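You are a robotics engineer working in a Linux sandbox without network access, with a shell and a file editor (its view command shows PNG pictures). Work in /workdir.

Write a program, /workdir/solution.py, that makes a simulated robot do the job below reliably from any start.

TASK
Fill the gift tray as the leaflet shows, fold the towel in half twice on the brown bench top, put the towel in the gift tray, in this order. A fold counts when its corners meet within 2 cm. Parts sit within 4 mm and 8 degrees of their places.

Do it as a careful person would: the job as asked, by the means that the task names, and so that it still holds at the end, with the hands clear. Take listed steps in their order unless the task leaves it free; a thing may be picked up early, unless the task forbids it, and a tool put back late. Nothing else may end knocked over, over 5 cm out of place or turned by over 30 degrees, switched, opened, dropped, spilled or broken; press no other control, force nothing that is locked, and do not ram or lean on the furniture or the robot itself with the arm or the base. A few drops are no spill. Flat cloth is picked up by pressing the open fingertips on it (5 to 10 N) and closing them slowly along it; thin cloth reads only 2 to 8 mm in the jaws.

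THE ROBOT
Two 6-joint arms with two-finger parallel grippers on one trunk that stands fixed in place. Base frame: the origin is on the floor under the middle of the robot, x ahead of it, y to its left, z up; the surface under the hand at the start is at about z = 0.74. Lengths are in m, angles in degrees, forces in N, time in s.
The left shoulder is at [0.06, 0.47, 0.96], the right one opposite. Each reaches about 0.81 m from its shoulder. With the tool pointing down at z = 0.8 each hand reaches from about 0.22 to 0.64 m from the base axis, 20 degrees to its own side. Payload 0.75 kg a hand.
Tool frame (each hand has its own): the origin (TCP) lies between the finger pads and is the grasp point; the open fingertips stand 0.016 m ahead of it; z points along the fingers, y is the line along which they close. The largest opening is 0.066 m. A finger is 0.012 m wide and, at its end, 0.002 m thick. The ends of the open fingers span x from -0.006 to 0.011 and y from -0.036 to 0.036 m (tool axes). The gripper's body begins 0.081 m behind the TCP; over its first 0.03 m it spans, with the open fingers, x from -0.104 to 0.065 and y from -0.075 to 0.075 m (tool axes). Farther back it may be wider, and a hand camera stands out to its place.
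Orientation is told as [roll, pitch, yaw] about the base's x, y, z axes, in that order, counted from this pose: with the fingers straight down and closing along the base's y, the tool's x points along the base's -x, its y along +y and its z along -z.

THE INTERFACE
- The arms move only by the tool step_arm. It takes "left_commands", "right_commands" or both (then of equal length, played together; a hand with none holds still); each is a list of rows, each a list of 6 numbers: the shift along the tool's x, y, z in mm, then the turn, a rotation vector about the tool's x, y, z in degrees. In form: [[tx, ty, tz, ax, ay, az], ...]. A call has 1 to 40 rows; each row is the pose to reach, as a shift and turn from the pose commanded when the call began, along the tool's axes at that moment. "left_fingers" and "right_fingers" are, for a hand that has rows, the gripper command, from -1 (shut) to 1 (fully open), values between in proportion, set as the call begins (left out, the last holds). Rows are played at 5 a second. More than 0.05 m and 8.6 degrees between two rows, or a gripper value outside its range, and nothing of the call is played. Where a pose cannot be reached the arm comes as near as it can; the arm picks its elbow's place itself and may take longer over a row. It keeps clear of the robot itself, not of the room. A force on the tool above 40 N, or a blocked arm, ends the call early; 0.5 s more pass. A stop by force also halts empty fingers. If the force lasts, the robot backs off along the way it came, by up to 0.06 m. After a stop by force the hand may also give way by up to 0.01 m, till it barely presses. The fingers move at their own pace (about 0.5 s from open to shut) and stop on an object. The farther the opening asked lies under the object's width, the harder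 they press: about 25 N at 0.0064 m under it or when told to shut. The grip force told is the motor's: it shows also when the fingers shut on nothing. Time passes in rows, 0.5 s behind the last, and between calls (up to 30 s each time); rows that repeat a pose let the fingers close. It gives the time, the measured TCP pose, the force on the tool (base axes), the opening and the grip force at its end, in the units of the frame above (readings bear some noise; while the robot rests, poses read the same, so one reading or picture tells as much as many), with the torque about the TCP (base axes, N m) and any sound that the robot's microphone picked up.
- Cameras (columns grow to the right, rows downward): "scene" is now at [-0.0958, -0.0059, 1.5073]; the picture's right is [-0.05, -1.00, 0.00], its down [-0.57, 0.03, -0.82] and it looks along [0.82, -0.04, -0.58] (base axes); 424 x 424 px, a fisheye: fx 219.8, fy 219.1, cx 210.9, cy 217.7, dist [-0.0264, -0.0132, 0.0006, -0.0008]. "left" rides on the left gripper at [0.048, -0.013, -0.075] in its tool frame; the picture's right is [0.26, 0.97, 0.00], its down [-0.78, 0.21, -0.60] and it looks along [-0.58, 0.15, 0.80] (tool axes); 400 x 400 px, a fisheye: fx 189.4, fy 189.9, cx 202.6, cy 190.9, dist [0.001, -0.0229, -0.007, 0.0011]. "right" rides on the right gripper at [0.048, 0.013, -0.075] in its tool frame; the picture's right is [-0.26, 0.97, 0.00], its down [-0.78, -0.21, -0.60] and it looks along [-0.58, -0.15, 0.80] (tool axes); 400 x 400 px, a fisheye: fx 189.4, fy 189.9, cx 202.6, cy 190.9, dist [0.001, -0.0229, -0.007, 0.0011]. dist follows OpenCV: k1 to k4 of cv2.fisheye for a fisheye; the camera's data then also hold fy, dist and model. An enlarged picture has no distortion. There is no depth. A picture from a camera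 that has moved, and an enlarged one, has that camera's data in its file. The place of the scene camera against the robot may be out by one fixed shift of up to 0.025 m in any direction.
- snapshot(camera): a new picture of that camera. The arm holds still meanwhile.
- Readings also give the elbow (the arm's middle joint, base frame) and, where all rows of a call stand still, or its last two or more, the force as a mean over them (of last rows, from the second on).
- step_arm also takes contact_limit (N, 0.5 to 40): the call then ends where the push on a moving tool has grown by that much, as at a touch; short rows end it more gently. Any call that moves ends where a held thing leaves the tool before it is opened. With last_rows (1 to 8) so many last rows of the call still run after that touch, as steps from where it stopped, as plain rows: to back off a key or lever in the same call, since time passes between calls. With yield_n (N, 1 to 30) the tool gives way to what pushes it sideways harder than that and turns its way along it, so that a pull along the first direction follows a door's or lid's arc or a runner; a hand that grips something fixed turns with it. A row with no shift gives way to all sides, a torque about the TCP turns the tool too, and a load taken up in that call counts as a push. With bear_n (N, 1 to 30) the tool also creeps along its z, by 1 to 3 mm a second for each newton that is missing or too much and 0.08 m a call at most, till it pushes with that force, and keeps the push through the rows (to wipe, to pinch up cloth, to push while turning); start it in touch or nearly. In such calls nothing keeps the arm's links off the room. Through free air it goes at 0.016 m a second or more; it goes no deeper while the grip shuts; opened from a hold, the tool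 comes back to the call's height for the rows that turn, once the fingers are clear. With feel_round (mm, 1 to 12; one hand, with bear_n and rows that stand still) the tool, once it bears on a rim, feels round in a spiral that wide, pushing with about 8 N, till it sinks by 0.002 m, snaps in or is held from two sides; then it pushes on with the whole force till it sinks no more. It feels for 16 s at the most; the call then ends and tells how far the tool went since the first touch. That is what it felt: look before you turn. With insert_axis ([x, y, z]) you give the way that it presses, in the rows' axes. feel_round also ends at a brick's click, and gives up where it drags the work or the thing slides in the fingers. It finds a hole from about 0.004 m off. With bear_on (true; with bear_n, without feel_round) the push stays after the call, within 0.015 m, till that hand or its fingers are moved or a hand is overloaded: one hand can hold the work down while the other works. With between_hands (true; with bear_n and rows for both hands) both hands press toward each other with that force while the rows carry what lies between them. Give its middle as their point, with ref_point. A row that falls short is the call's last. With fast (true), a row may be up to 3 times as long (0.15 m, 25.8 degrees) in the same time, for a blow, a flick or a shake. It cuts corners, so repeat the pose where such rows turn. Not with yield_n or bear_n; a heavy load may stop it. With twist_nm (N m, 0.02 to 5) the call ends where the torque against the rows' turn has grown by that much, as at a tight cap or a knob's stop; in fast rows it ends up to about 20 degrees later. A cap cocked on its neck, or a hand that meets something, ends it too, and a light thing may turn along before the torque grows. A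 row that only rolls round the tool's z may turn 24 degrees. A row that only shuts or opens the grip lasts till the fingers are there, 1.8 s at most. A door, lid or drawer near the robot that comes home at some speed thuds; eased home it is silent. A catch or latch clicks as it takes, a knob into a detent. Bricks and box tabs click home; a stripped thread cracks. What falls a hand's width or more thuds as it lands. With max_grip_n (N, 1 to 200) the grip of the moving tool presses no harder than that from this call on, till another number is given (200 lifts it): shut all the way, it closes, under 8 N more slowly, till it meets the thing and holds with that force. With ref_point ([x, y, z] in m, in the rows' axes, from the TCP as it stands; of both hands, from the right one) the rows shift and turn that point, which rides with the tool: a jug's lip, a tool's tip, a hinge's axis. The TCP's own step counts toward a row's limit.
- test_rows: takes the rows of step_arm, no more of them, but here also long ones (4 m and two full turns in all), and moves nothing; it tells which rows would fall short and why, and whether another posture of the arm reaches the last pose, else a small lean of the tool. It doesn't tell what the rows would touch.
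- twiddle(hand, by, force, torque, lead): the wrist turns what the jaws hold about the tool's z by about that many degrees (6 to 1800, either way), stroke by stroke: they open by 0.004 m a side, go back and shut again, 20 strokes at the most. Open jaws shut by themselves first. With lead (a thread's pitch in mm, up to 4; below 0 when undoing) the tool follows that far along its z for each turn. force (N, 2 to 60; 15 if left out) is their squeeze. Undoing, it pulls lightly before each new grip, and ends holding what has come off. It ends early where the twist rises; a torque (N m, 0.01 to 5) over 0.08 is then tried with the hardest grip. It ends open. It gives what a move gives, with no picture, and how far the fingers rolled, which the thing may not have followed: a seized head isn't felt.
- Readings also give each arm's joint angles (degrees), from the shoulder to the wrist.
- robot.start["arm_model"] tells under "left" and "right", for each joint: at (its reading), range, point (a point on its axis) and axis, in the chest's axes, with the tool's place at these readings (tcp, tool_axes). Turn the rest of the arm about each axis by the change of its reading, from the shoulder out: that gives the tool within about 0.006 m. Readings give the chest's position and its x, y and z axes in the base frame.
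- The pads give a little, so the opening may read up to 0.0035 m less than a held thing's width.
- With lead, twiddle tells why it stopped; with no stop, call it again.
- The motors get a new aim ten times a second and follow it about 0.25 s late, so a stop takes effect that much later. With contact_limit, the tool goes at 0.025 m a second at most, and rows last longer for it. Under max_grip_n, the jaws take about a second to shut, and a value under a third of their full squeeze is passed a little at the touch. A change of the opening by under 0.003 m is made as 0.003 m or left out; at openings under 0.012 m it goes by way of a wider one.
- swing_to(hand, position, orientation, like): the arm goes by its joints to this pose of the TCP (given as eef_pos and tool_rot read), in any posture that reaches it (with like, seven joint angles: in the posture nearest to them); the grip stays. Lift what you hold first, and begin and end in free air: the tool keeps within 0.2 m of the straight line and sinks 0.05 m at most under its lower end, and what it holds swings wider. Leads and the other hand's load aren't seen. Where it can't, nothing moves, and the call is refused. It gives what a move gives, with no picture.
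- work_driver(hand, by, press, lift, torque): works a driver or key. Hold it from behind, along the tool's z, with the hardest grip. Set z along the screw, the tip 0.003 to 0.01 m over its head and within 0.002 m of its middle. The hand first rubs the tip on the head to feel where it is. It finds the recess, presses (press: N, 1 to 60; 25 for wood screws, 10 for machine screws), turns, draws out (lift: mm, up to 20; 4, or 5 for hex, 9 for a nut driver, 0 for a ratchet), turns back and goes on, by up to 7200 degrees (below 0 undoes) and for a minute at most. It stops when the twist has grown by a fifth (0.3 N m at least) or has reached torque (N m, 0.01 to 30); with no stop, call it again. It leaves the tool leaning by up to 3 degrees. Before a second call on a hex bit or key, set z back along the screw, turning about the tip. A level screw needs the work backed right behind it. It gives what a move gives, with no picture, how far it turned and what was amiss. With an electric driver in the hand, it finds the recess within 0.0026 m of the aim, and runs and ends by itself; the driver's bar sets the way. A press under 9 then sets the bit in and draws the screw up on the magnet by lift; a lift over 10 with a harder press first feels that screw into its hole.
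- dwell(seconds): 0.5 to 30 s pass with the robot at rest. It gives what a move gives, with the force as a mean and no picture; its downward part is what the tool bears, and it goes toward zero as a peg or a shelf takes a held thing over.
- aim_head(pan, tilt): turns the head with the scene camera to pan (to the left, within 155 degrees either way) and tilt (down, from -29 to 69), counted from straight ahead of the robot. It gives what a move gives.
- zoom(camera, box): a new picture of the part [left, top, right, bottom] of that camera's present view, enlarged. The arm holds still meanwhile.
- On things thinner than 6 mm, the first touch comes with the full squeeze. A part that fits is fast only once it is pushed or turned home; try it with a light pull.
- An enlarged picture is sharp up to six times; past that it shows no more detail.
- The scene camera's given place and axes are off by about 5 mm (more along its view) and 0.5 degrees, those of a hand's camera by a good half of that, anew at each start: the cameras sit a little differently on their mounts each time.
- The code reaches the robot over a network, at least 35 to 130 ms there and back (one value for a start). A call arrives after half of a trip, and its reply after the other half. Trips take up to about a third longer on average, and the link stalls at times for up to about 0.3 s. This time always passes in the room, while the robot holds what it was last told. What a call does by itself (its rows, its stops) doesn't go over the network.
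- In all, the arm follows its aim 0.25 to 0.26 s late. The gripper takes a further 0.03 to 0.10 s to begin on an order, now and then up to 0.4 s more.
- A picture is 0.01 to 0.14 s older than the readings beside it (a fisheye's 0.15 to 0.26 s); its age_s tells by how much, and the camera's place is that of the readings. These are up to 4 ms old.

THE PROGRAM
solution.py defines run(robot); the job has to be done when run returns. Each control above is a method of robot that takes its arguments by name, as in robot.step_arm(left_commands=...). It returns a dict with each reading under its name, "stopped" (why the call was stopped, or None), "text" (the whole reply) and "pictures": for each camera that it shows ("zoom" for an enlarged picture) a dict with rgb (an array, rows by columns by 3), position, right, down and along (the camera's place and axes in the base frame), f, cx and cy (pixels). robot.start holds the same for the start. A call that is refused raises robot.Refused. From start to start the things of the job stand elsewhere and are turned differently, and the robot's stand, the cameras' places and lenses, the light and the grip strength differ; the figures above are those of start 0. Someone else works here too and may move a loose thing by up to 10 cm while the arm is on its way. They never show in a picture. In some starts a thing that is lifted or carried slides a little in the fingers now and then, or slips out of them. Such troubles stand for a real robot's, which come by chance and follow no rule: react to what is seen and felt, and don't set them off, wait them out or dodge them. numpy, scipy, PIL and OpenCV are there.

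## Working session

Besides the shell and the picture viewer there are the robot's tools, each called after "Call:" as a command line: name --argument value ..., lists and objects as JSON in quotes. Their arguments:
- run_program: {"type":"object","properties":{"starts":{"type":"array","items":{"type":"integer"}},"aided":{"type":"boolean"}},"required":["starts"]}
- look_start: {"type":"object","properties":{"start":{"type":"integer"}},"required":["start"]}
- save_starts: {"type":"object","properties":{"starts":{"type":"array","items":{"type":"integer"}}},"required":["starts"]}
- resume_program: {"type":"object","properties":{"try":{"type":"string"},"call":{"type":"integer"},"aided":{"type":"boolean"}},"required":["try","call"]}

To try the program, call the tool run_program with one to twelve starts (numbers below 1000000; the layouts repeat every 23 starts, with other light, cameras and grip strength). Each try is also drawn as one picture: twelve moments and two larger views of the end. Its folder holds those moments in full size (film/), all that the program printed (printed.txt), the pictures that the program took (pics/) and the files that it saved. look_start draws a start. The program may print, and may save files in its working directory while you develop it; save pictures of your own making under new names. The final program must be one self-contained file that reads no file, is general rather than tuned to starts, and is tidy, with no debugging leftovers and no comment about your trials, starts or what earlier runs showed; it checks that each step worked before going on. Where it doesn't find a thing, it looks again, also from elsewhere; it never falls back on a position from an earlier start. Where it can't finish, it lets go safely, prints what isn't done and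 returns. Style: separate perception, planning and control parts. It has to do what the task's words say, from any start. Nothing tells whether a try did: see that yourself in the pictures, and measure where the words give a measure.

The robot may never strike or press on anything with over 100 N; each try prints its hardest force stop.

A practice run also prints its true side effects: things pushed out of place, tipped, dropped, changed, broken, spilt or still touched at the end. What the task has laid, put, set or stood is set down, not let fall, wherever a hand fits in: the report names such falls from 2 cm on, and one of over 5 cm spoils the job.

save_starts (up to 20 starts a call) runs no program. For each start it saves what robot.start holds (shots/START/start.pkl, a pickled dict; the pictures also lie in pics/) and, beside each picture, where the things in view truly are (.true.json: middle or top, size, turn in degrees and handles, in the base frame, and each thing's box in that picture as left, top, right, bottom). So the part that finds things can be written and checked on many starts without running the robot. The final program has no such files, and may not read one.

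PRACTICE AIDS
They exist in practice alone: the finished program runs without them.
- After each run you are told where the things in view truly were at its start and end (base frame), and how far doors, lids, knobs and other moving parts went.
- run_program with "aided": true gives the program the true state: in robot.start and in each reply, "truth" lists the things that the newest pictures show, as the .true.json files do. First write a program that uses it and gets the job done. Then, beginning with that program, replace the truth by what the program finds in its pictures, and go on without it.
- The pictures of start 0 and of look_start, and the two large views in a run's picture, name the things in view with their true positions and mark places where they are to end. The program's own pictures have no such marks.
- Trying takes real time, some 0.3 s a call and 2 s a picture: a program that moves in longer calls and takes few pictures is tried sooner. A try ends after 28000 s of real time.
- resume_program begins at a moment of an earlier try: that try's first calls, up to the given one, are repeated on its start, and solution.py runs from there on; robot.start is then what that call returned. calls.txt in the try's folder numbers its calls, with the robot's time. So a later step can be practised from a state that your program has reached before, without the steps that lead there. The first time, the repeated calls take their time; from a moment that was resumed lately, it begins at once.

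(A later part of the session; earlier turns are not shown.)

```bash
cd /workdir && cat src/62_cloth_hands.py src/75_folding.py src/90_run.py
```

```text
class ClothHands:
    """Pinches cloth up, carries it and lets it go."""

    def __init__(self, place):
        self.place, self.room, self.arms = place, place.room, place.arms

    def tips(self, hand):
        return tips_of(self.arms.tool(hand))

    def holds(self, hand):
        return 0.0012 < self.arms.opening(hand) < 0.03

    def pose(self, hand, hold):
        pose = plan_hold(self.room, hand, hold)[0]
        if pose is None:
            raise Setback(f"the {hand} hand does not reach the towel")
        return pose

    def hover(self, hand, hold, opening, height):
        """Brings the open hand over a hold, leaning further if that is too high for it."""
        pose = shifted(self.pose(hand, hold), height * UP)
        if self.room.reach(hand, pose) < 0.05:
            pose = self.pose(hand, hold.moved(height * UP))
        self.place.travel(hand, pose, opening)

    def _pressing(self, hand):
        return {"bear_n": 6.5, "insert_axis": (self.arms.tool(hand)[:3, :3].T @ -UP).tolist()}

    def ease_off(self, hand, height):
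        """Lifts a hand that has pressed. Pressing leaves its command in doubt, which a swing mends."""
        self.glide({hand: shifted(self.arms.tool(hand), height * UP)}, 0.008)
        self.arms.swing(hand, self.arms.tool(hand))

    def press(self, hand, hold, pinch):
        """Presses the open fingertips on the cloth and the bench."""
        pose = self.pose(hand, hold)
        across = heading(hold.ridge + np.pi / 2)
        aim = shifted(pose, 0.002 * unit((CHAINS[hand].shoulder - hold.point) * [1.0, 1.0, 0.0]))
        self.arms.sink(hand, aim, (0.04 + pinch.thickness,))
        for attempt in range(3):
            self.arms.sink(hand, aim, (0.022 + pinch.thickness, 0.007 + pinch.thickness / 2))
            self.arms.grip({hand: pinch.opening}, 7, **self._pressing(hand))
            drift = (self.arms.tool(hand) - pose)[:3, 3] @ across
            note("  pressed", hand, 1000 * drift, 1000 * (self.tips(hand) - hold.point), "tilt", np.degrees(np.arccos(-pose[2, 2])), "reach", np.degrees(self.room.reach(hand, pose)))
            if abs(drift) < 0.006 or attempt == 2:
                break
            self.ease_off(hand, 0.03)
            aim = shifted(aim, -0.8 * drift * across)

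    def scoop(self, hand, hold, pinch):
        """Slides the outer finger under a stack, which the inner one keeps pinned."""
        side, axes = np.sign(hold.slant), self.arms.tool(hand)[:3, :3]
        inward = side * heading(hold.ridge + np.pi / 2)
        pin = self.tips(hand) + pinch.opening / 2 * np.cos(hold.slant) * inward
        for opening in pinch.scooping:
            slant = side * np.arcsin(pinch.pinned / opening)
            point = pin - opening / 2 * np.cos(slant) * inward
            point[2] = self.tips(hand)[2]
            path = pose_line(self.arms.tool(hand), on_tips(
                point, rotation((slant - hold.slant) * heading(hold.ridge)) @ axes), 0.01)
            with contextlib.suppress(Slip):
                self.arms.trace({hand: path + path[-1:] * 4}, {hand: opening}, True, **self._pressing(hand))

    def shut(self, hand):
        """Shuts the pressing fingers along the cloth, and lifts them a little."""
        self.arms.grip({hand: 0.0}, 7, max_grip_n=40, **self._pressing(hand))
        note("  pinched", hand, self.arms.opening(hand))
        self.ease_off(hand, 0.014)
        if not self.holds(hand):
            raise Setback(f"the {hand} hand did not get hold of the towel")

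    def take(self, hand, hold, pinch):
        self.press(hand, hold, pinch)
        self.scoop(hand, hold, pinch)
        self.shut(hand)

    def sweep(self, keys, step=0.015):
        """Takes the hands through their holds."""
        paths = plan_sweep(self.room, {hand: self.arms.tool(hand) for hand in keys[0]}, keys, step)
        if paths is None:
            raise Setback("the hands cannot take the towel that way")
        self.arms.follow(paths)
        note("  at", [(round(np.degrees(min(map(CHAINS[h].margin, paths[h])))), self.arms.opening(h), (1000 * (self.tips(h) - [0, 0, BENCH_Z])).round().astype(int).tolist()) for h in paths])

    def carry(self, keys, step=0.015):
        self.sweep(keys, step)
        if not all(map(self.holds, keys[0])):
            raise Setback("the towel slipped from the fingers")

    def glide(self, poses, step, openings=None):
        """Takes the hands straight to tool poses, or as near as they reach."""
        self.arms.follow({hand: [CHAINS[hand].limited(self.room.calibration.joints(hand, each))
                                 for each in pose_line(self.arms.tool(hand), pose, step)]
                          for hand, pose in poses.items()}, openings)

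    def let_go(self, key, outward, openings):
        """Opens the hands by steps, their inner fingers staying put, so that the corners fall outward.

        `outward` gives for each hand the bearing from its inner finger to its outer one.
        """
        poses = {hand: self.pose(hand, hold) for hand, hold in key.items()}
        shut = {hand: self.arms.opening(hand) for hand in key}
        for opening in openings:
            shifts = {hand: (opening - shut[hand]) / 2 * heading(outward[hand]) for hand in key}
            self.glide({hand: shifted(poses[hand], shifts[hand]) for hand in key}, 0.004,
                       dict.fromkeys(key, opening))
            note("  open", [(1000 * difference(self.arms.tool(h), shifted(poses[h], shifts[h])))[:3] for h in key])
        self.sweep([{hand: hold.moved(shifts[hand] + lift * UP) for hand, hold in key.items()}
                    for lift in (0.025, 0.09)], 0.012)


# ======================================================================================
# The job: folding the towel and laying it in the tray
# ======================================================================================

def found(corner):
    if corner is None:
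        raise Setback("the towel's corner is not where it should be")
    return corner


class Folding:
    """Folds the towel in half twice and lays it in the tray."""

    def __init__(self, place):
        self.place, self.room, self.arms, self.eyes = place, place.room, place.arms, place.eyes
        self.hands = ClothHands(place)

    def outline(self, around=None, height=0.004):
        """The towel's outline in a close view of these points, or of wherever it is."""
        if around is None:
            around = Outline(self.eyes.glance("scene")).points
        bounds = box_corners(np.min(around, axis=0) - [0.05, 0.05, 0.0],
                             np.max(around, axis=0) + [0.05, 0.05, 0.02])
        outline = Outline(self.eyes.close_up("scene", bounds), height)
        check_towel()
        return outline

    def hem_at(self, site):
        """The short edge that lies about at a site, or None."""
        around = apply(site, box_corners([-0.04, -0.17, 0.0], [0.15, 0.17, 0.0]))
        hems = [hem for hem in self.outline(around).hems()
                if np.linalg.norm(hem.middle - site[:3, 3]) < 0.12
                and abs(wrap(hem.facing - yaw_of(site))) < 0.6]
        note("hem", [(h.start[:2] * 1000, h.end[:2] * 1000, round(h.length, 3), round(np.degrees(h.facing))) for h in hems])
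        return hems[0] if hems else None

    def outline_near(self, camera, point, height=0.004):
        view = (self.eyes.close_up(camera, point + 0.1 * circle(4)) if camera == "scene"
                else self.eyes.glance(camera))
        check_towel()
        return Outline(view, height, point)

    def corner_near(self, camera, point, inward, doubt):
        """The corner of one layer that a camera sees within `doubt` of a point, or None."""
        corners = self.outline_near(camera, point).corners()
        note("corner", camera, point[:2] * 1000, round(np.degrees(inward)), [(c.point[:2] * 1000, round(np.degrees(c.inward)), round(np.degrees(c.skew))) for c in corners])
        return min((corner for corner in corners if np.linalg.norm(corner.point - point) < doubt
                    and abs(wrap(corner.inward - inward)) < 0.8),
                   key=lambda corner: np.linalg.norm(corner.point - point), default=None)

    def stack_near(self, camera, point, inward, height):
        """The place of a corner of several layers that a camera sees near a point, or None."""
        corner = self.outline_near(camera, point, height).stacked_corner(point, inward, 0.028)
        note("corner stack", camera, point[:2] * 1000, corner if corner is None else corner[:2] * 1000)
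        return corner

    def approach(self, hand, point, inward, height=0.07, doubt=0.03):
        """Brings a hand over the corner of one layer that lies about at a point. Returns that corner."""
        self.hands.hover(hand, ONE_LAYER.hold(point, inward), ONE_LAYER.opening, height)
        return found(self.corner_near(hand, point, inward, doubt))

    def nip(self, hand, point, inward):
        """Takes the corner of one layer that lies about at a point."""
        self.hands.take(hand, ONE_LAYER.hold(self.approach(hand, point, inward).point, inward), ONE_LAYER)

    def nip_square(self, hand, point, inward, pinch):
        """Takes the corner of the folded towel that lies about at a point."""
        self.hands.hover(hand, pinch.hold(point, inward, True), pinch.opening, 0.07)
        self.hands.take(hand, pinch.hold(found(self.stack_near(hand, point, inward, 0.008)), inward, True), pinch)

    def take_hem(self, outline):
        """Takes a short edge by both its corners."""
        hems = outline.hems()
        note("hems", [(h.start[:2] * 1000, h.end[:2] * 1000, round(h.length, 3), round(np.degrees(h.facing))) for h in hems])
        if not hems:
            raise Setback("no short edge of the towel lies open")
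        hem = hems[0]
        drag = plan_drag(self.room, hem, hem.start + 0.25 * heading(hem.facing))
        self.nip("left", hem.start, hem.facing - np.pi / 4)
        self.hands.carry([{"left": drag}], 0.012)
        way = drag.ridge + np.pi / 4
        point, inward = drag.point - 0.02 * UP + 0.235 * heading(way), way + 0.7 * np.pi
        corner = self.approach("right", point, inward, 0.13, 0.1)
        self.nip("right", corner.point, corner.inward)

    def hang(self, site):
        """Lifts the towel by its short edge till it hangs free over the site."""
        start = levelled(Hem(*map(self.hands.tips, HANDS)).site)
        change = difference(site, start)
        keys = [hem_holds(nudged(start, share * change + [0, aside, 0, 0, 0, 0]), 0.0, height)
                for share, aside, height in ((0.0, 0.03, 0.12), (0.25, 0.05, 0.25), (0.6, 0.04, 0.38))]
        self.hands.carry([*keys, hem_holds(site, *HANGING)], 0.018)

    def lay_half(self, site):
        """Lays the lower half of the towel on the bench. Returns its short edge."""
        aim = site @ frame([-0.03, -0.015, 0.0])
        self.hang(aim)
        for attempt in range(3):
            self.hands.carry([hem_holds(aim, *key) for key in LAYING])
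            landed = self.hem_at(site)
            cost = np.inf if landed is None else square_cost(self.room, landed.site)
            note("site", site[:2, 3] * 1000, np.degrees(yaw_of(site)), "cost", cost, square_cost(self.room, site))
            if cost < square_cost(self.room, site) + 1.5 * 2 ** attempt:
                return landed
            before = aim
            if landed is not None:
                aim = nudged(aim, 0.8 * difference(site, landed.site))
            self.hands.carry([hem_holds(before, *LAYING[2]), hem_holds(before, *LAYING[1]),
                              hem_holds(aim, *HANGING)])
        raise Setback("the towel's lower edge does not come to lie where it can be folded")

    def fold_once(self, outline):
        """Lays half of the towel down and brings the other short edge onto its short edge."""
        site = plan_site(self.room)
        self.take_hem(outline)
        self.bring_back(self.lay_half(site))

    def bring_back(self, hem):
        """Lays the short edge that the hands hold onto the one that lies on the bench."""
        self.hands.carry([landing_holds(hem, *key) for key in RETURNING[:2]])
        ends = {"left": hem.start, "right": hem.end}
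        for hand, end in ends.items():
            corner = self.corner_near(hand, end, hem.facing - SIDE[hand] * np.pi / 4, 0.025)
            ends[hand] = end if corner is None else corner.point
        hem = Hem(*ends.values())
        self.hands.carry([landing_holds(hem, *key) for key in RETURNING[2:]], 0.012)
        stat(self, "land1", hem.facing)
        self.hands.let_go(landing_holds(hem, *RETURNING[-1]),
                          {hand: hem.facing + SIDE[hand] * 0.75 * np.pi for hand in HANDS}, (0.016, 0.032))

    def fold_again(self, square):
        """Brings the square's left side over to its right side."""
        yaw = bearing(square[2:].mean(0) - square[:2].mean(0))
        stat(self, "square", yaw)
        self.nip_square("right", square[0], yaw + NEAR_NIP, TWO_LAYERS)
        self.nip_square("left", square[3], yaw + FAR_NIP, CREASE)
        stat(self, "nipped", yaw)
        corner = frame(square[1] + 0.012 * heading(yaw + 2.0), about_z(yaw))
        self.hands.carry([side_holds(corner, *key) for key in RAISING], 0.012)
        for camera in ("scene", "right"):
            seen = self.stack_near(camera, corner[:3, 3], yaw + np.pi / 4, 0.007)
            corner[:3, 3] = corner[:3, 3] if seen is None else seen
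        self.hands.carry([side_holds(corner, *key) for key in LOWERING], 0.012)
        stat(self, "land2", yaw)
        self.hands.let_go(side_holds(corner, *LOWERING[-1]),
                          {"right": yaw - np.radians(130), "left": yaw - np.radians(50)}, (0.018, 0.032))

    def deliver(self, packet):
        """Takes the packet by its loose corners and pulls it into the tray over an end wall."""
        yaw = bearing(packet[2:].mean(0) - packet[:2].mean(0))
        corner = frame(packet[1], about_z(yaw))
        self.eyes.find_tray()
        entry = plan_entry(self.room, corner)
        if entry is None:
            raise Setback("the right hand cannot take the towel into the tray")
        note("entry", entry.goal[:2] * 1000, np.degrees(entry.tail), entry.flip)
        stat(self, "packet", yaw)
        self.hands.hover("right", FOUR_LAYERS.hold(*scoop_line(corner), entry.flip), FULL_OPENING, 0.08)
        corner[:3, 3] = found(self.stack_near("right", packet[1], yaw + np.pi / 4, 0.009))
        start, tail = scoop_line(corner)
        self.hands.take("right", FOUR_LAYERS.hold(start, tail, entry.flip), FOUR_LAYERS)
        stat(self, "scooped", yaw)
        self.hands.carry([trailing_hold(start, tail, entry.flip, *key) for key in (
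            (0.055, 0.05, 25), (0.08, 0.14, 25), (0.10, 0.28, 15), (0.08, CARRYING_HEIGHT, 0))])
        self.arms.follow({"right": joint_line("right", self.arms.joints("right"), self.room.calibration.joints(
            "right", self.hands.pose("right", entry.key(*ENTERING[0])["right"])), 0.015)})
        self.hands.carry([entry.key(*key) for key in ENTERING[1:2]])
        self.eyes.close_up("scene", self.eyes.around(TRAY, 0.05))
        self.hands.carry([entry.key(*key) for key in ENTERING[2:]], 0.014)
        stat(self, "land3", entry.tail - TRAILING)
        self.hands.let_go(entry.key(*ENTERING[-1]), {"right": entry.tail + np.pi}, (0.022, 0.034))
        self.place.park("right")
        stat(self, "end", entry.tail - TRAILING)

    def shape(self, height):
        self.place.park(*HANDS)
        corners = self.outline(height=height).quadrangle()
        note("SHAPE", corners[:, :2].ravel() * 1000, np.linalg.norm(corners - np.roll(corners, -1, axis=0), axis=1) * 1000)
        check_folds()
        return corners

    def run(self):
        self.place.park(*HANDS)
        self.fold_once(self.outline())
        self.fold_again(self.shape(0.008))
        self.deliver(self.shape(0.012))
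        self.shape(0.016)


def run(robot):
    place = Workplace(robot)
    place.survey()
    check_all(place)
    Filling(place).run()
    Folding(place).run()
```

```bash
cd /workdir && cat src/60_control.py src/65_looking.py
```

```text
# ======================================================================================
# Control: soft arms with friction
# ======================================================================================

class Setback(Exception):
    """A step did not work out."""


class Slip(Setback):
    """What a hand held has left it."""


class Defeat(Exception):
    """The job cannot be finished."""


def read_pose(readings, hand):
    turn = Rotation.from_euler("xyz", readings[f"{hand}_tool_rot"], degrees=True)
    return frame(readings[f"{hand}_eef_pos"], turn.as_matrix() @ TOOL_DOWN)


class Arms:
    """Moves the arms. Their commands run ahead by what gravity and friction will take back."""

    SLACK = np.radians([0.12, 0.72, 0.33, 0.14, 0.18, 0.12])
    MOST_BIAS = np.radians([0.4, 0.8, 0.7, 0.7, 0.7, 0.7])
    CALL_ROWS, LONGEST_STEP, WIDEST_TURN = 40, 0.047, np.radians(8.2)

    def __init__(self, robot, calibration):
        self.robot, self.calibration = robot, calibration
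        self.readings = robot.start
        self.lead, self.bias = ({hand: np.zeros(6) for hand in HANDS} for _ in range(2))
        self.command = {hand: self.joints(hand) - self.sag(hand, self.joints(hand)) for hand in HANDS}
        self.drag = 0.0

    def joints(self, hand):
        return CHAINS[hand].backward(read_pose(self.readings, hand))

    def tool(self, hand):
        return self.calibration.tool(hand, self.joints(hand))

    def opening(self, hand):
        return self.readings[f"{hand}_width"]

    def push(self, hand):
        """The upward force on the tool; the joints' friction shows in it too."""
        return self.readings[f"{hand}_force"][2]

    @staticmethod
    def sag(hand, joints):
        """How far the arm's own weight bends each joint."""
        chain = CHAINS[hand]
        elbow, wrist, tool = chain.links(joints)
        levers = (np.diff([chain.shoulder, elbow, wrist, apply(tool, [0.0, 0.0, -0.1])], axis=0)
                  @ heading(chain.sign * joints[0]))
        return np.radians([0.0, levers @ [2.4, 1.55, 0.8], levers @ [0.0, 1.75, 1.0], 0.0,
                           0.8 * levers[2], 0.0])

    def _learn(self, hand):
        """Splits how far the command leads an arm at rest into friction and a lasting bias."""
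        joints = self.joints(hand)
        ahead = self.command[hand] + self.sag(hand, joints) - joints
        self.lead[hand] = np.clip(ahead - self.bias[hand], -self.SLACK, self.SLACK)
        self.bias[hand] = np.clip(ahead - self.lead[hand], -self.MOST_BIAS, self.MOST_BIAS)

    def _aims(self, hand, path):
        aims, before = [], self.joints(hand)
        for joints in path:
            self.lead[hand] = np.clip(self.lead[hand] + 8 * (joints - before), -self.SLACK, self.SLACK)
            self.bias[hand] *= np.exp(-np.abs(joints - before).max() / 0.4)
            aims.append(joints - self.sag(hand, joints) + self.lead[hand] + self.bias[hand])
            before = joints
        return aims

    def swing(self, hand, pose):
        """Swings an arm to a pose in free air. From then on its command is known exactly."""
        joints = self.calibration.joints(hand, pose)
        aim = joints - self.sag(hand, joints)
        tool = CHAINS[hand].forward(aim)
        turn = Rotation.from_matrix(tool[:3, :3] @ TOOL_DOWN).as_euler("xyz", degrees=True)
        try:
            self.readings = self.robot.swing_to(hand=hand, position=tool[:3, 3].tolist(),
                                                orientation=turn.tolist(),
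                                                like=list(self.readings[f"{hand}_joint angles"]))
        except self.robot.Refused:
            return
        self.command[hand] = self.joints(hand) if self.readings["stopped"] else aim
        self._learn(hand)

    def _in_short_steps(self, aims):
        """The aims of each hand, with more put between where a step is too long."""
        ways = {hand: np.array([self.command[hand], *aims[hand]]) for hand in aims}
        steps = np.array([[difference(b, a) for a, b in itertools.pairwise(
            map(CHAINS[hand].forward, way))] for hand, way in ways.items()])
        counts = np.ceil(np.maximum(np.linalg.norm(steps[..., :3], axis=2) / self.LONGEST_STEP,
                                    np.linalg.norm(steps[..., 3:], axis=2) / self.WIDEST_TURN)
                         .max(0) + 1e-9).astype(int)
        return {hand: [a + (b - a) * share / count
                       for (a, b), count in zip(itertools.pairwise(way), counts)
                       for share in range(1, count + 1)] for hand, way in ways.items()}

    def _play(self, aims, openings, **options):
        aims = self._in_short_steps(aims)
        for hand, opening in openings.items():
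            options[f"{hand}_fingers"] = float(np.clip(2 * opening / FULL_OPENING - 1, -1, 1))
        for at in range(0, len(next(iter(aims.values()))), self.CALL_ROWS):
            for hand, way in aims.items():
                origin = inverse(CHAINS[hand].forward(self.command[hand]))
                rows = [origin @ CHAINS[hand].forward(aim) for aim in way[at:at + self.CALL_ROWS]]
                options[f"{hand}_commands"] = [
                    np.r_[1000 * row[:3, 3], np.degrees(rotation_vector(row[:3, :3]))].tolist()
                    for row in rows]
            try:
                self.readings = self.robot.step_arm(**options)
            except self.robot.Refused as refusal:
                raise Setback(f"a move was refused: {refusal}") from None
            trouble = self.readings["stopped"] or (
                "did not get there" if "out of reach" in self.readings["text"] else None)
            for hand, way in aims.items():
                self.command[hand] = (self.joints(hand) if trouble or "bear_n" in options
                                      else way[:at + self.CALL_ROWS][-1])
            if trouble:
                raise (Slip if "left the tool" in trouble else Setback)(f"the arm {trouble}")

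    def follow(self, paths, openings=None, touching=False, **options):
        """Takes each hand along its rows of joint angles, at the same time."""
        length = 1 + max(map(len, paths.values()))
        self._play({hand: self._aims(hand, [*path, *path[-1:] * (length - len(path))])
                    for hand, path in paths.items()}, openings or {}, **options)
        if not touching:
            for hand in paths:
                self._learn(hand)

    def trace(self, paths, openings=None, touching=False, **options):
        """Takes each hand along its rows of tool poses, at the same time."""
        self.follow({hand: [self.calibration.joints(hand, pose) for pose in path]
                     for hand, path in paths.items()}, openings, touching, **options)

    def line(self, hand, pose, step=ROW_STEP, touching=False):
        self.trace({hand: pose_line(self.tool(hand), pose, step)}, touching=touching)

    def miss(self, hand, pose):
        """How far the tool is from a pose, a turn counting by its effect 5 cm away."""
        return float(np.linalg.norm(difference(pose, self.tool(hand)) * np.repeat([1.0, 0.05], 3)))

    def sink(self, hand, pose, heights, tolerance=0.0):
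        """Lowers the tool toward a pose by slow steps, till it is within `tolerance` of above it.

        Steps that keep going down turn few joints back, so friction spoils them least.
        """
        self.drag = 0.0
        for height in heights:
            goal = shifted(pose, height * UP)
            self.line(hand, goal, max(0.002, 0.2 * self.miss(hand, goal)))
            self.drag = max(self.drag, self.push(hand))
            note("  sink", height, 1000 * difference(self.tool(hand), goal))
            if np.linalg.norm((goal - self.tool(hand))[:2, 3]) < tolerance:
                break

    def feel_down(self, hand, pose, heights):
        """Goes on from `sink` by short steps till something bears the tool; returns its height."""
        for height in heights:
            self.line(hand, shifted(pose, height * UP), 0.003, touching=True)
            reached = (self.tool(hand) - pose)[2, 3]
            note("  feel", height, 1000 * difference(self.tool(hand), pose), self.push(hand), self.drag)
            if self.push(hand) > self.drag + 4.5 or reached > height + 0.006:
                break
        return reached

    def grip(self, openings, rows=3, **options):
        """Sets the openings of the hands while the arms stand still."""
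        self._play({hand: [self.command[hand]] * rows for hand in openings}, openings, **options)


# ======================================================================================
# Control: using the cameras
# ======================================================================================

class Eyes:
    """Takes pictures and keeps the room up to date with what they show."""

    def __init__(self, robot, arms, room):
        self.robot, self.arms, self.room = robot, arms, room
        self.calibration = room.calibration
        self.lenses, self.balances = dict(robot.start["pictures"]), {}

    def _view(self, camera, picture):
        view = View(picture, self.calibration.camera(camera, reported_pose(picture)),
                    self.balances.get(camera))
        pieces = []
        for hand in HANDS:
            joints, opening = self.arms.joints(hand), self.arms.opening(hand)
            tool = self.calibration.tool(hand, joints)
            if camera == hand:
                pieces += [apply(tool, piece) for piece in finger_pieces(opening)]
            else:
                pieces += arm_pieces(hand, CHAINS[hand].backward(tool), opening)
        return view.without(pieces, 0.008 if camera == "scene" else 0.025)

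    def glance(self, camera):
        """The camera's whole view, with the robot masked out."""
        picture = self.lenses[camera] = self.robot.snapshot(camera=camera)["pictures"][camera]
        view = self._view(camera, picture)
        self.balances.setdefault(camera, view.balance)
        return view

    def close_up(self, camera, points):
        """An enlarged view that holds these points."""
        pose = (self.calibration.camera(camera, reported_pose(self.lenses[camera]))
                if camera == "scene" else self.arms.tool(camera) @ self.calibration.mount(camera))
        wide = View(self.lenses[camera], pose)
        at = wide.project(points)
        half = np.clip(np.ptp(at, axis=0).max() / 2 + 3, wide.size[0] / 12, wide.size[0] / 3.5)
        middle = np.clip((at.min(0) + at.max(0)) / 2, half, wide.size - half - 1)
        box = np.round(np.r_[middle - half, middle + half]).astype(int).tolist()
        return self._view(camera, self.robot.zoom(camera=camera, box=box)["pictures"]["zoom"])

    def past_parts(self, view, target=None, beyond=None):
        """The view without the parts, or without those that may hide the point `beyond`."""
        limit = np.inf if beyond is None else np.linalg.norm((beyond - view.eye)[:2])
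        return view.without([piece for part in PARTS if part is not target and part in self.room.poses
                             and np.linalg.norm((self.room.poses[part][:3, 3] - view.eye)[:2]) < limit
                             for piece in placed(part, self.room.poses[part])], 0.004)

    def around(self, thing, margin):
        """Points that bound a thing and a margin round it."""
        corners = apply(self.room.poses[thing], thing.bounds)
        return np.vstack([corners + margin * way for way in circle(4)])

    def bench_spots(self, spacing):
        """Spots on the bench, outside the tray and in front of the leaflet."""
        spots = np.array(list(itertools.product(np.arange(self.room.bench_edge, 0.86, spacing),
                                                np.arange(-0.68, 0.55, spacing), [BENCH_Z])))
        keep = np.any(np.abs(apply(inverse(self.room.poses[TRAY]), spots)[:, :2])
                      > TRAY.HALF + 0.005, axis=1)
        if LEAFLET in self.room.poses:
            keep &= LEAFLET.distance(apply(inverse(self.room.poses[LEAFLET]), spots)) > 0.008
        return spots[keep]

    def free_spots(self):
        """Spots where the scene camera sees bare bench all round."""
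        view, spots = self.glance("scene"), self.bench_spots(0.02)
        ring = np.vstack([radius * circle(12) for radius in (0.02, 0.04, 0.055)])
        bare = sample(view.colour("brown") * view.open, view.project(spots[:, None] + ring))
        return spots[(bare.min(1) > 0.15) & (spots[:, 1] > -0.5)
                     & (spots[:, 0] > self.room.bench_edge + 0.055)]

    def find_tray(self):
        """Looks for the tray with the scene camera. Returns the close view and its free fit."""
        for _ in range(3):
            guess = spot_tray(self.past_parts(self.glance("scene")))
            if guess is not None:
                self.room.poses[TRAY] = guess
                view = self.past_parts(self.close_up("scene", self.around(TRAY, 0.02)))
                fit = sight_tray([view], guess, 0.015, 0.015)
                if fit is not None:
                    self.room.poses[TRAY] = fit_pose([view], TRAY, standing_at(levelled(fit.pose)),
                                                     [0.01, 0.01, 0.03]).pose
                    return view, fit
        raise Setback("the gift tray is not to be seen")

    def follow_tray(self, view):
        """The tray's pose as a view shows it near its known place, or None."""
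        known = self.room.poses[TRAY]
        fit = fit_pose([self.past_parts(view)], TRAY, lambda v: nudged(known, v),
                       [0.006, 0.006, 0.002, 0.005, 0.005, 0.02], reaches=(8, 5, 3, 2.5, 2.5))
        note("tray", fit.matched, fit.expected, 1000 * fit.values)
        if fit.support < 0.5 or fit.matched < 40:
            return None
        self.room.poses[TRAY] = levelled(fit.pose)
        return fit.pose

    def find_parts(self, view, parts, spots):
        """Looks for parts that stand at any of the spots. Returns those that it does not find."""
        for part in parts:
            self.room.poses.pop(part, None)
        missing, seen = list(parts), view
        while missing:
            fits = {part: fit for part in missing if (fit := spot_standing(seen, part, spots))}
            if not fits:
                break
            best = max(fit.support for fit in fits.values())
            for part, fit in fits.items():
                if fit.support >= min(best, 0.7):
                    note("found", part.name, fit.matched, fit.expected, fit.pose[:2, 3] * 1000)
                    self.room.poses[part] = fit.pose
                    missing.remove(part)
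            seen = self.past_parts(view)
        return missing

    def follow_part(self, view, part):
        """The pose, as a hand's camera sees it, of a part that stands near its known place; or None."""
        known = self.room.poses[part]
        view = self.past_parts(view, part, known[:3, 3])
        spread = np.array([0.005, 0.005, 0.003, 0.008, 0.008, 1e-6 if part.round else 0.08])

        def place(v):
            return nudged(known, v)

        fit = max((fit_pose([view], NearPart(part), place, spread, start, (8, 5, 4, 3, 2.5, 2.5))
                   for start in (None, search_pose(view, part, place, spread))),
                  key=lambda each: each.matched)
        note("follow", part.name, fit.matched, fit.expected, 1000 * fit.values)
        if fit.support < 0.5 or fit.matched < 25 or not shows_colour(view, part, fit.pose):
            return None
        self.room.poses[part] = levelled(fit.pose)
        return fit.pose

    def held_pose(self, view, hand, part, expected, measured):
        """The pose of a held part in the tool's frame, or None.

        An `expected` pose that was `measured` stands unless the part has clearly slid.
        """
        tool, model = view.pose @ inverse(self.calibration.mount(hand)), NearPart(part)
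        spread = np.array([0.002, 0.0015, 0.0015, 0.012, 0.012, 1e-6 if part.round else 0.04, 0.0])
        spread = spread * (0.2 if measured else 1.0) + [0, 0, 0, 0, 0, 0, 0.005]

        def place(v):
            return shifted(tool @ frame(v[:3], rotation(v[3:6])) @ expected, -v[6] * UP)

        fits = [fit_pose([view], model, place, spread, [0, 0, 0, 0, 0, 0, slide], (5, 4, 3, 2.5, 2.5))
                for slide in (0.0, 0.005, 0.01, 0.016)]
        best = max(fits, key=lambda fit: fit.support - 8 * abs(fit.values[6]))
        if measured and abs(best.values[6]) < 0.0015:
            best.pose = tool @ expected
        note("held", part.name, [(f.matched, f.expected) for f in fits], 1000 * best.values)
        return inverse(tool) @ best.pose if best.support > 0.35 and best.matched > 20 else None

    def is_seated(self, view, part):
        """Whether the view shows the part in its pocket; None if too little of it is in sight."""
        seat = self.room.poses[TRAY] @ TRAY.seat(part)
        fit = fit_pose([self.past_parts(view, part, seat[:3, 3])], UpperPart(part),
                       lambda v: nudged(seat, v), [0.002, 0.002, 0.003, 0.03, 0.03, 0.03])
        note("seated", part.name, fit.matched, fit.expected, 1000 * fit.values)
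        if fit.expected < 25:
            return None
        return fit.support > 0.45 and fit.values[2] < 0.007
```

```bash
cd /workdir && cat src/70_filling.py src/99_dev.py; cat exp/zlib.py exp/z1.py
```

```text
# ======================================================================================
# The job: surveying the bench and filling the tray
# ======================================================================================

def persist(work, recover, patience):
    """Does the work; after each setback, up to `patience` times, it recovers and goes on."""
    for attempt in range(patience + 1):
        try:
            if attempt:
                recover()
            return work()
        except Setback as setback:
            print(f"Setback: {setback}.")
            reason = str(setback)
    raise Defeat(reason)


class Workplace:
    """The robot at its bench: finds its bearings and moves its arms about safely."""

    HEAD = {"pan": 0.0, "tilt": 50.0}

    def __init__(self, robot):
        self.robot = robot
        self.calibration = Calibration({
            hand: inverse(read_pose(robot.start, hand)) @ reported_pose(robot.start["pictures"][hand])
            for hand in HANDS})
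        self.room = Room(self.calibration)
        self.arms = Arms(robot, self.calibration)
        self.eyes = Eyes(robot, self.arms, self.room)

    def route(self, hand, pose, opening=None, load=None):
        """Rows to a tool pose. `load` is a part and its pose in the tool's frame."""
        shape = gripper_points(round(max(opening or 0.0, self.arms.opening(hand)), 3))
        if load:
            shape = np.vstack([shape, scattered(apply(load[1], load[0].cloud[::5]), 0.012)])
        rows = plan_travel(self.room, hand, self.arms.joints(hand),
                           self.calibration.joints(hand, pose), shape, load[:1] if load else ())
        if rows is None:
            raise Setback(f"there is no clear way for the {hand} hand")
        return rows

    def travel(self, hand, pose, opening=None, load=None):
        self.arms.follow({hand: self.route(hand, pose, opening, load)},
                         {} if opening is None else {hand: opening})

    def back_off(self, hand):
        """Lifts a hand that is low down, as far as it can go straight up."""
        tool = self.arms.tool(hand)
        for lift in np.arange(BENCH_Z + 0.2 - tool[2, 3], 0.01, -0.02):
            if self.room.reach(hand, shifted(tool, lift * UP)) > 0.0:
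                self.arms.line(hand, shifted(tool, lift * UP), 0.015)
                return

    def parking(self, hand, load):
        """Where a hand waits; with a load, it keeps its slant."""
        if load is None:
            return PARKED[hand]
        axes = self.arms.tool(hand)[:3, :3]
        poses = [frame(PARKED[hand][:3, 3] + [0.1, 0.0, -0.06], about_z(turn) @ axes)
                 for turn in np.radians(np.arange(0, 360, 15))]
        return max(poses, key=lambda pose: self.room.reach(hand, pose))

    def park(self, *hands):
        """Takes the hands out of the scene camera's way."""
        paths = {hand: self.route(hand, PARKED[hand]) for hand in hands
                 if self.arms.miss(hand, PARKED[hand]) > 0.03}
        if paths:
            self.arms.follow(paths)

    def survey(self):
        """Finds the tray, the leaflet and the parts, and calibrates the arms on the tray."""
        for hand in HANDS:
            self.arms.swing(hand, PARKED[hand])
        self.park(*HANDS)
        self.robot.aim_head(**self.HEAD)
        for _ in range(3):
            view, fit = self.eyes.find_tray()
            self.calibration.restart(self.room.poses[TRAY])
            self.calibration.add("scene", view, fit)
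            self.find_things(PARTS)
            counts = [self.show_tray_to(hand) for hand in ("right", "left")]
            self.eyes.find_tray()
            moved = difference(self.room.poses[TRAY], self.calibration.tray)
            note("survey", counts, moved * 1000)
            if counts[0] >= 3 and counts[1] >= 2 and np.linalg.norm(moved[[0, 1, 5]] * [1, 1, 0.2]) < 0.005:
                self.find_things(PARTS)
                return
        raise Setback("the cameras do not agree on where the gift tray is")

    def show_tray_to(self, hand):
        """Calibrates an arm by views of the tray. Returns how many of them were of use."""
        count = 0
        self.room.poses[TRAY] = self.calibration.tray
        for pose in plan_tray_views(self.room, hand, self.calibration.tray):
            self.travel(hand, pose, FULL_OPENING)
            view = self.eyes.past_parts(self.eyes.glance(hand))
            fit = sight_tray([view], self.calibration.tray, 0.012, 0.03 if count else 0.06)
            note("sight", hand, fit and (fit.matched, fit.expected, fit.values * 1000))
            if fit is not None:
                self.calibration.add(hand, view, fit)
                count += 1
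        self.park(hand)
        return count

    def find_things(self, parts):
        """Finds the leaflet and these parts with the scene camera. Returns the parts not found."""
        view = self.eyes.glance("scene")
        self.room.bench_edge, leaflet = spot_bench_edge(view), spot_leaflet(view)
        if leaflet is not None:
            self.room.poses[LEAFLET] = leaflet
        spots = self.eyes.bench_spots(0.004)
        for x, y in ((0.48, -0.06), (0.42, 0.25), (0.40, -0.42), (0.65, 0.0)):
            if parts:
                middle = np.array([x, y, BENCH_Z])
                view = self.eyes.close_up("scene", middle + box_corners([-0.24, -0.23, 0], [0.24, 0.23, 0.08]))
                parts = self.eyes.find_parts(view, parts,
                                             spots[np.abs(spots - middle).max(1) < 0.28])
        return parts


class Filling:
    """Puts the parts in their pockets, in the leaflet's order."""

    DEPTH = TRAY.POCKET_TOP - TRAY.FLOOR

    def __init__(self, place):
        self.place, self.room, self.arms, self.eyes = place, place.room, place.arms, place.eyes
        self.waiting = list(PARTS)
        self.plan = self.held = None

    def run(self):
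        persist(self.work, self.recover, 10)

    def work(self):
        while self.waiting:
            if self.held is None:
                self.choose()
                self.take()
            if self.plan.final:
                self.insert()
                self.waiting.remove(self.plan.part)
            else:
                self.stand()

    def recover(self):
        """Backs off after a setback and finds out where everything is now."""
        if self.plan:
            part, hand = self.plan.part, self.plan.hand
            if self.held is not None and not self.holds():
                self.held = None
            self.place.back_off(hand)
            self.place.travel(hand, self.place.parking(hand, self.load), load=self.load)
        self.eyes.find_tray()
        view = self.eyes.close_up("scene", self.eyes.around(TRAY, 0.06))
        free = [part for part in PARTS if self.held is None or part is not self.plan.part]
        seated = [part for part in PARTS if part not in self.waiting]
        for part in free:
            self.room.poses[part] = self.room.poses[TRAY] @ TRAY.seat(part)
            if part in self.waiting:
                del self.room.poses[part]
        missing = self.place.find_things([part for part in free if part not in seated])
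        for part in missing:
            if self.eyes.is_seated(view, part):
                self.room.poses[part] = self.room.poses[TRAY] @ TRAY.seat(part)
                self.waiting.remove(part)
            else:
                raise Defeat(f"the {part.name} is not to be found")
        if self.held is not None:
            self.plan = plan_delivery(self.room, self.plan, self.eyes.free_spots())
            if self.plan is None:
                raise Defeat("there is no place to put down what the hand holds")

    @property
    def load(self):
        return None if self.held is None else (self.plan.part, self.held)

    def holds(self):
        width = grip_width(self.plan.part, inverse(self.held))
        return abs(self.arms.opening(self.plan.hand) - width) < 0.009

    def choose(self):
        self.plan = plan_next(self.room, self.waiting, self.eyes.free_spots())
        if self.plan is None:
            raise Setback(f"the {self.waiting[0].name} is out of reach")
        note("PLAN", self.plan.part.name, self.plan.hand, self.plan.final, self.plan.cost, np.degrees(np.arccos(-self.plan.grip[2, 2])))
        self.place.park(*(hand for hand in HANDS if hand != self.plan.hand))

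    def take(self):
        part, hand, grip = self.plan.part, self.plan.hand, self.plan.grip
        known = self.room.poses[part]
        rise = hover_height(part, known, known @ grip)
        self.place.travel(hand, shifted(known @ grip, rise * UP), open_for(part, grip, TAKING[0]))
        pose = self.eyes.follow_part(self.eyes.glance(hand), part)
        if pose is None:
            raise Setback(f"the {part.name} is not where it was")
        check(part, pose)
        self.arms.sink(hand, pose @ grip, (rise - 0.015, 0.016, 0.006, 0.0))
        if self.arms.miss(hand, pose @ grip) > 0.008:
            raise Setback(f"something is in the way to the {part.name}")
        self.arms.grip({hand: 0.0}, 5)
        tool = self.arms.tool(hand)
        self.held = gripped(part, inverse(pose) @ tool)
        note("width", self.arms.opening(hand), grip_width(part, inverse(self.held)))
        if not self.holds():
            self.held = None
            self.arms.grip({hand: open_for(part, grip, TAKING[0])})
            raise Setback(f"the jaws missed the {part.name}")
        del self.room.poses[part]
        self.arms.line(hand, shifted(tool, rise * UP), 0.015)
        self.measure_held(self.eyes.glance(hand), False)

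    def measure_held(self, view, measured=True):
        part, hand = self.plan.part, self.plan.hand
        held = self.eyes.held_pose(view, hand, part, self.held, measured) if self.holds() else None
        if held is None:
            raise Setback(f"the {part.name} is not in the hand as it was")
        self.held = held
        check(part, self.arms.tool(hand) @ held)

    def stand(self):
        part, hand, goal = self.plan.part, self.plan.hand, self.plan.goal
        self.place.travel(hand, shifted(goal, 0.045 * UP) @ inverse(self.held), load=self.load)
        self.measure_held(self.eyes.glance(hand))
        tool = goal @ inverse(self.held)
        self.arms.sink(hand, tool, (0.028, 0.016, 0.009))
        if self.arms.feel_down(hand, tool, (0.003, -0.002, -0.006, -0.010)) > 0.012:
            raise Setback(f"something is in the way of the {part.name}")
        self.release(goal, TAKING[0] / 2)
        if self.eyes.follow_part(self.eyes.glance(hand), part) is None:
            raise Setback(f"the {part.name} does not stand where it was put")
        check(part, self.room.poses[part])

    def release(self, pose, play):
        """Lets go of the part, which stands at `pose`, and lifts the hand."""
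        part, hand, tool = self.plan.part, self.plan.hand, self.arms.tool(self.plan.hand)
        check_seat(part)
        self.arms.grip({hand: min(FULL_OPENING, self.arms.opening(hand) + 2 * play + 0.002)}, 4)
        self.held, self.room.poses[part] = None, pose
        self.arms.line(hand, shifted(tool, hover_height(part, pose, tool) * UP), 0.012)

    def sight_pocket(self, pocket):
        """Looks at the held part and the tray. Returns the pose that the part is to have."""
        part, hand = self.plan.part, self.plan.hand
        view = self.eyes.glance(hand)
        self.measure_held(view)
        tray = self.eyes.follow_tray(view.without(placed(part, self.arms.tool(hand) @ self.held), 0.02))
        if tray is None:
            raise Setback("the gift tray is not where it was")
        return tray @ pocket

    def insert(self):
        part, hand, seat = self.plan.part, self.plan.hand, self.plan.goal
        pocket = inverse(self.room.poses[TRAY]) @ seat
        self.place.travel(hand, shifted(seat, 0.075 * UP) @ inverse(self.held), load=self.load)
        seat = self.sight_pocket(pocket)
        for _ in range(2):
            self.arms.sink(hand, seat @ inverse(self.held), self.DEPTH + np.array([0.03, 0.017]))
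            tool = self.sight_pocket(pocket) @ inverse(self.held)
            self.arms.sink(hand, tool, self.DEPTH + np.array([0.010, 0.007, 0.005]), 0.001)
            check_seat(part)
            if self.arms.feel_down(hand, tool, (0.019, 0.013, 0.004, -0.002, -0.006, -0.010)) < 0.011:
                break
        else:
            self.plan = dataclasses.replace(self.plan, final=False)
            raise Setback(f"the {part.name} meets the rim of its pocket")
        self.release(self.room.poses[TRAY] @ pocket, RELEASING[0])
        if self.eyes.is_seated(self.eyes.glance(hand), part) is False:
            raise Setback(f"the {part.name} does not sit in its pocket")
        check_seat(part)


# ---- development only ----
import pickle, traceback, time, zlib
np.set_printoptions(precision=1, suppress=True, linewidth=170)
DEV = {"log": [], "t": 0.0, "truth": {}}


def note(*a):
    print("[%d %.0fs]" % (len(DEV["log"]) - 1, DEV["t"]), *[round(float(x), 4) if isinstance(x, (float, np.floating)) else x for x in a], file=DEV.setdefault("file", None) or DEV.__setitem__("file", open("notes.txt", "w")) or DEV["file"], flush=True)


def print(*a, _print=print, **k):
    _print(*a, **k)
    if "file" not in k:
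        note(*a)


def true_of(thing):
    t = DEV["truth"].get(getattr(thing, "name", "gift tray"))
    if t is None:
        return None
    return frame(np.array(t["centre"]) - thing.middle, about_z(np.radians(t["yaw"]))), t.get("tilt")


def check(thing, pose):
    t = true_of(thing)
    if t:
        note("   truth-est", getattr(thing, "name", "tray"), (apply(t[0], thing.middle) - apply(pose, thing.middle)) * 1000,
             "" if getattr(thing, "round", False) else round(np.degrees(wrap(yaw_of(t[0]) - yaw_of(pose), np.pi)), 1), "tilt", t[1])


def check_seat(part):
    t, tr = true_of(part), true_of(TRAY)
    if t and tr:
        d = inverse(tr[0] @ TRAY.seat(part)) @ t[0]
        note("   true in seat", part.name, d[:3, 3] * 1000, "" if part.round else round(np.degrees(wrap(yaw_of(d), np.pi)), 1), "tilt", t[1])


def check_towel():
    t = DEV["truth"].get("towel")
    if t:
        note("   towel", (np.array(t["own_corners"]) * 1000 - [0, 0, 740]).round().astype(int).tolist())


def check_folds():
    t = DEV["truth"].get("towel")
    if t:
        c = np.array(t["own_corners"])[:, :2] * 1000
        note("   GAPS 14 23 | 12 34 13 24", [round(np.linalg.norm(c[a] - c[b])) for a, b in ((0, 3), (1, 2), (0, 1), (2, 3), (0, 2), (1, 3))], "open", t.get("lies_open"), "top", t.get("top_z"))


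def stat(f, tag, yaw):
    f.eyes.close_up("scene", f.eyes.around(TRAY, 0.05) if tag in ("land3", "end") else box_corners((0.24, -0.2, 0.74), (0.62, 0.25, 0.8)))
    t = DEV["truth"].get("towel")
    if t:
        c = np.array(t["own_corners"]) - [0, 0, BENCH_Z]
        if "order" not in DEV and tag in ("land1", "square", "packet"):
            local = c @ about_z(yaw)
            if tag == "packet":
                DEV["order"] = list(np.argsort(c[:, 2])[[3, 0, 1, 2]])
            else:
                left, right = np.argsort(-local[:, 1]).reshape(2, 2)
                left, right = left[np.argsort(c[left, 2])], right[np.argsort(c[right, 2])]
                DEV["order"] = [left[0], right[0], right[1], left[1]]
        c = c[DEV.get("order", [0, 1, 2, 3])]
        mm = lambda v: (np.asarray(v) @ about_z(yaw) * 1000).round().astype(int).tolist()
        o = c[1] * [1, 1, 0]
        note("STAT", tag, round(np.degrees(yaw)), "c2", (c[1] * 1000).round().astype(int).tolist(), "c1", mm(c[0] - o), "c3", mm(c[2] - o), "c4", mm(c[3] - o), "tips", [mm(f.hands.tips(h) - o - BENCH_Z * UP) for h in HANDS if f.hands.tips(h)[2] < 0.95], [f.arms.opening(h) for h in HANDS],
             "gaps", [round(1000 * np.linalg.norm((c[a] - c[b])[:2])) for a, b in ((0, 3), (1, 2), (0, 1), (2, 3), (0, 2), (1, 3))])


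def check_all(place):
    for k, v in place.calibration.errors.items():
        note("calib", k, np.r_[np.degrees(v[:6]), v[6:12] * 1000, np.degrees(v[12:])] if len(v) > 6 else v * 1000)
    for thing, pose in place.room.poses.items():
        if thing is not LEAFLET:
            check(thing, pose)


class Logged:
    def __init__(self, robot):
        self.robot, self.start, self.Refused = robot, robot.start, robot.Refused
        self.keep("start", {}, robot.start)

    def keep(self, name, kw, r):
        DEV["t"] = r.get("time_s", DEV["t"])
        for t in r.get("truth") or []:
            if "centre" in t:
                DEV["truth"][t["name"]] = t
        r = dict(r)
        r["pictures"] = {c: {**p, "rgb": cv2.imencode(".png", np.asarray(p["rgb"]))[1]} for c, p in r.get("pictures", {}).items()}
        if DEV.get("place"):
            r["errors"] = {k: v.copy() for k, v in DEV["place"].calibration.errors.items()}
            r["command"] = {k: v.copy() for k, v in DEV["place"].arms.command.items()}
            r["extra"] = copy.deepcopy(DEV.get("extra"))
            r["room"] = {getattr(k, "name", "tray"): v.copy() for k, v in DEV["place"].room.poses.items()}
        DEV["log"].append((name, kw, r))

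    def __getattr__(self, name):
        def call(**kw):
            r = getattr(self.robot, name)(**kw)
            self.keep(name, copy.deepcopy(kw), r)
            return r
        return call


_init = Workplace.__init__


def _logged_init(self, robot):
    _init(self, robot)
    DEV["place"] = self


Workplace.__init__ = _logged_init
_run = run


def resumed(robot):
    state = RESUME[min(RESUME, key=lambda k: abs(k[0] - robot.start["time_s"]) + 1000 * np.abs(np.subtract(k[1], robot.start["left_eef_pos"])).sum())]
    DEV["log"][0][2]["base"] = state
    robot.start = {**robot.start, "pictures": {c: robot.snapshot(camera=c)["pictures"][c] for c in ("scene", *HANDS)}}
    place = Workplace(robot)
    place.calibration.mounts, place.calibration.errors = state["mounts"], state["errors"]
    named = {"tray": TRAY, **{p.name: p for p in (*PARTS, LEAFLET)}}
    place.room.poses = {named[k]: v for k, v in state["room"].items() if k in named}
    place.eyes.balances = dict(state["balances"])
    if state.get("command"):
        place.arms.command = dict(state["command"])
        for hand in HANDS:
            place.arms._learn(hand)
    DEV["extra"] = state.get("extra") or {}
    place.room.bench_edge = spot_bench_edge(place.eyes.glance("scene"))
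    return place


def run(robot):
    t0 = time.time()
    try:
        if robot.start["time_s"] > 1:
            experiment(resumed(Logged(robot)))
        else:
            _run(Logged(robot))
    except Exception:
        print(" | ".join(l.strip()[20:] if "File" in l else l for l in traceback.format_exc().splitlines() if "File" in l or not l.startswith(" "))[-300:])
    finally:
        note("real", time.time() - t0, "cpu", time.process_time())
        pickle.dump(DEV["log"], open("log.pkl", "wb"))

rad = np.radians
def mm(v):
    return (np.asarray(v) * 1000).round().astype(int).tolist()
def C():
    c = np.array(DEV["truth"]["towel"]["own_corners"]) - [0, 0, BENCH_Z]
    return c
def state(f, tag, yaw=None, box=((0.24, -0.15, 0.74), (0.6, 0.25, 0.8))):
    f.eyes.close_up("scene", box_corners(*box))
    c = C()
    if yaw is None:
        yaw = bearing(c[1] - c[0]) + np.pi / 2
    o = c[1] * [1, 1, 0]
    r = lambda v: mm(v @ about_z(yaw))
    note(tag, round(np.degrees(wrap(yaw))), "c2", mm(c[1]), "c1", r(c[0] - o), "c3", r(c[2] - o), "c4", r(c[3] - o), "tips", [r(f.hands.tips(h) - o - BENCH_Z * UP) for h in HANDS if f.hands.tips(h)[2] < 0.95], [f.arms.opening(h) for h in HANDS],
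         "gaps", [round(1000 * np.linalg.norm((c[a] - c[b])[:2])) for a, b in ((0, 3), (1, 2), (0, 1), (2, 3), (0, 2), (1, 3))])

def experiment(place):
    f = Folding(place)
    q = f.outline(height=0.008).quadrangle()
    yaw = bearing(q[2:].mean(0) - q[:2].mean(0))
    state(f, "start")
    mid = q.mean(0) + 0.008 * UP
    goal, turn = np.array([0.42, 0.07, BENCH_Z + 0.008]), rad(80) - yaw
    hold = lambda s: Hold(mid + s * (goal - mid), yaw - rad(135) + s * turn, True and 0.0, True)
    f.hands.hover("left", hold(0), 0.066, 0.05)
    f.arms.sink("left", f.hands.pose("left", hold(0)), (0.025, 0.01, 0.0))
    state(f, "down")
    for s in (0.33, 0.66, 1.0):
        f.hands.sweep([{"left": hold(s)}], 0.008)
        state(f, "turn")
    f.hands.glide({"left": shifted(f.arms.tool("left"), 0.06 * UP)}, 0.01)
    place.park("left")
    state(f, "end")
```

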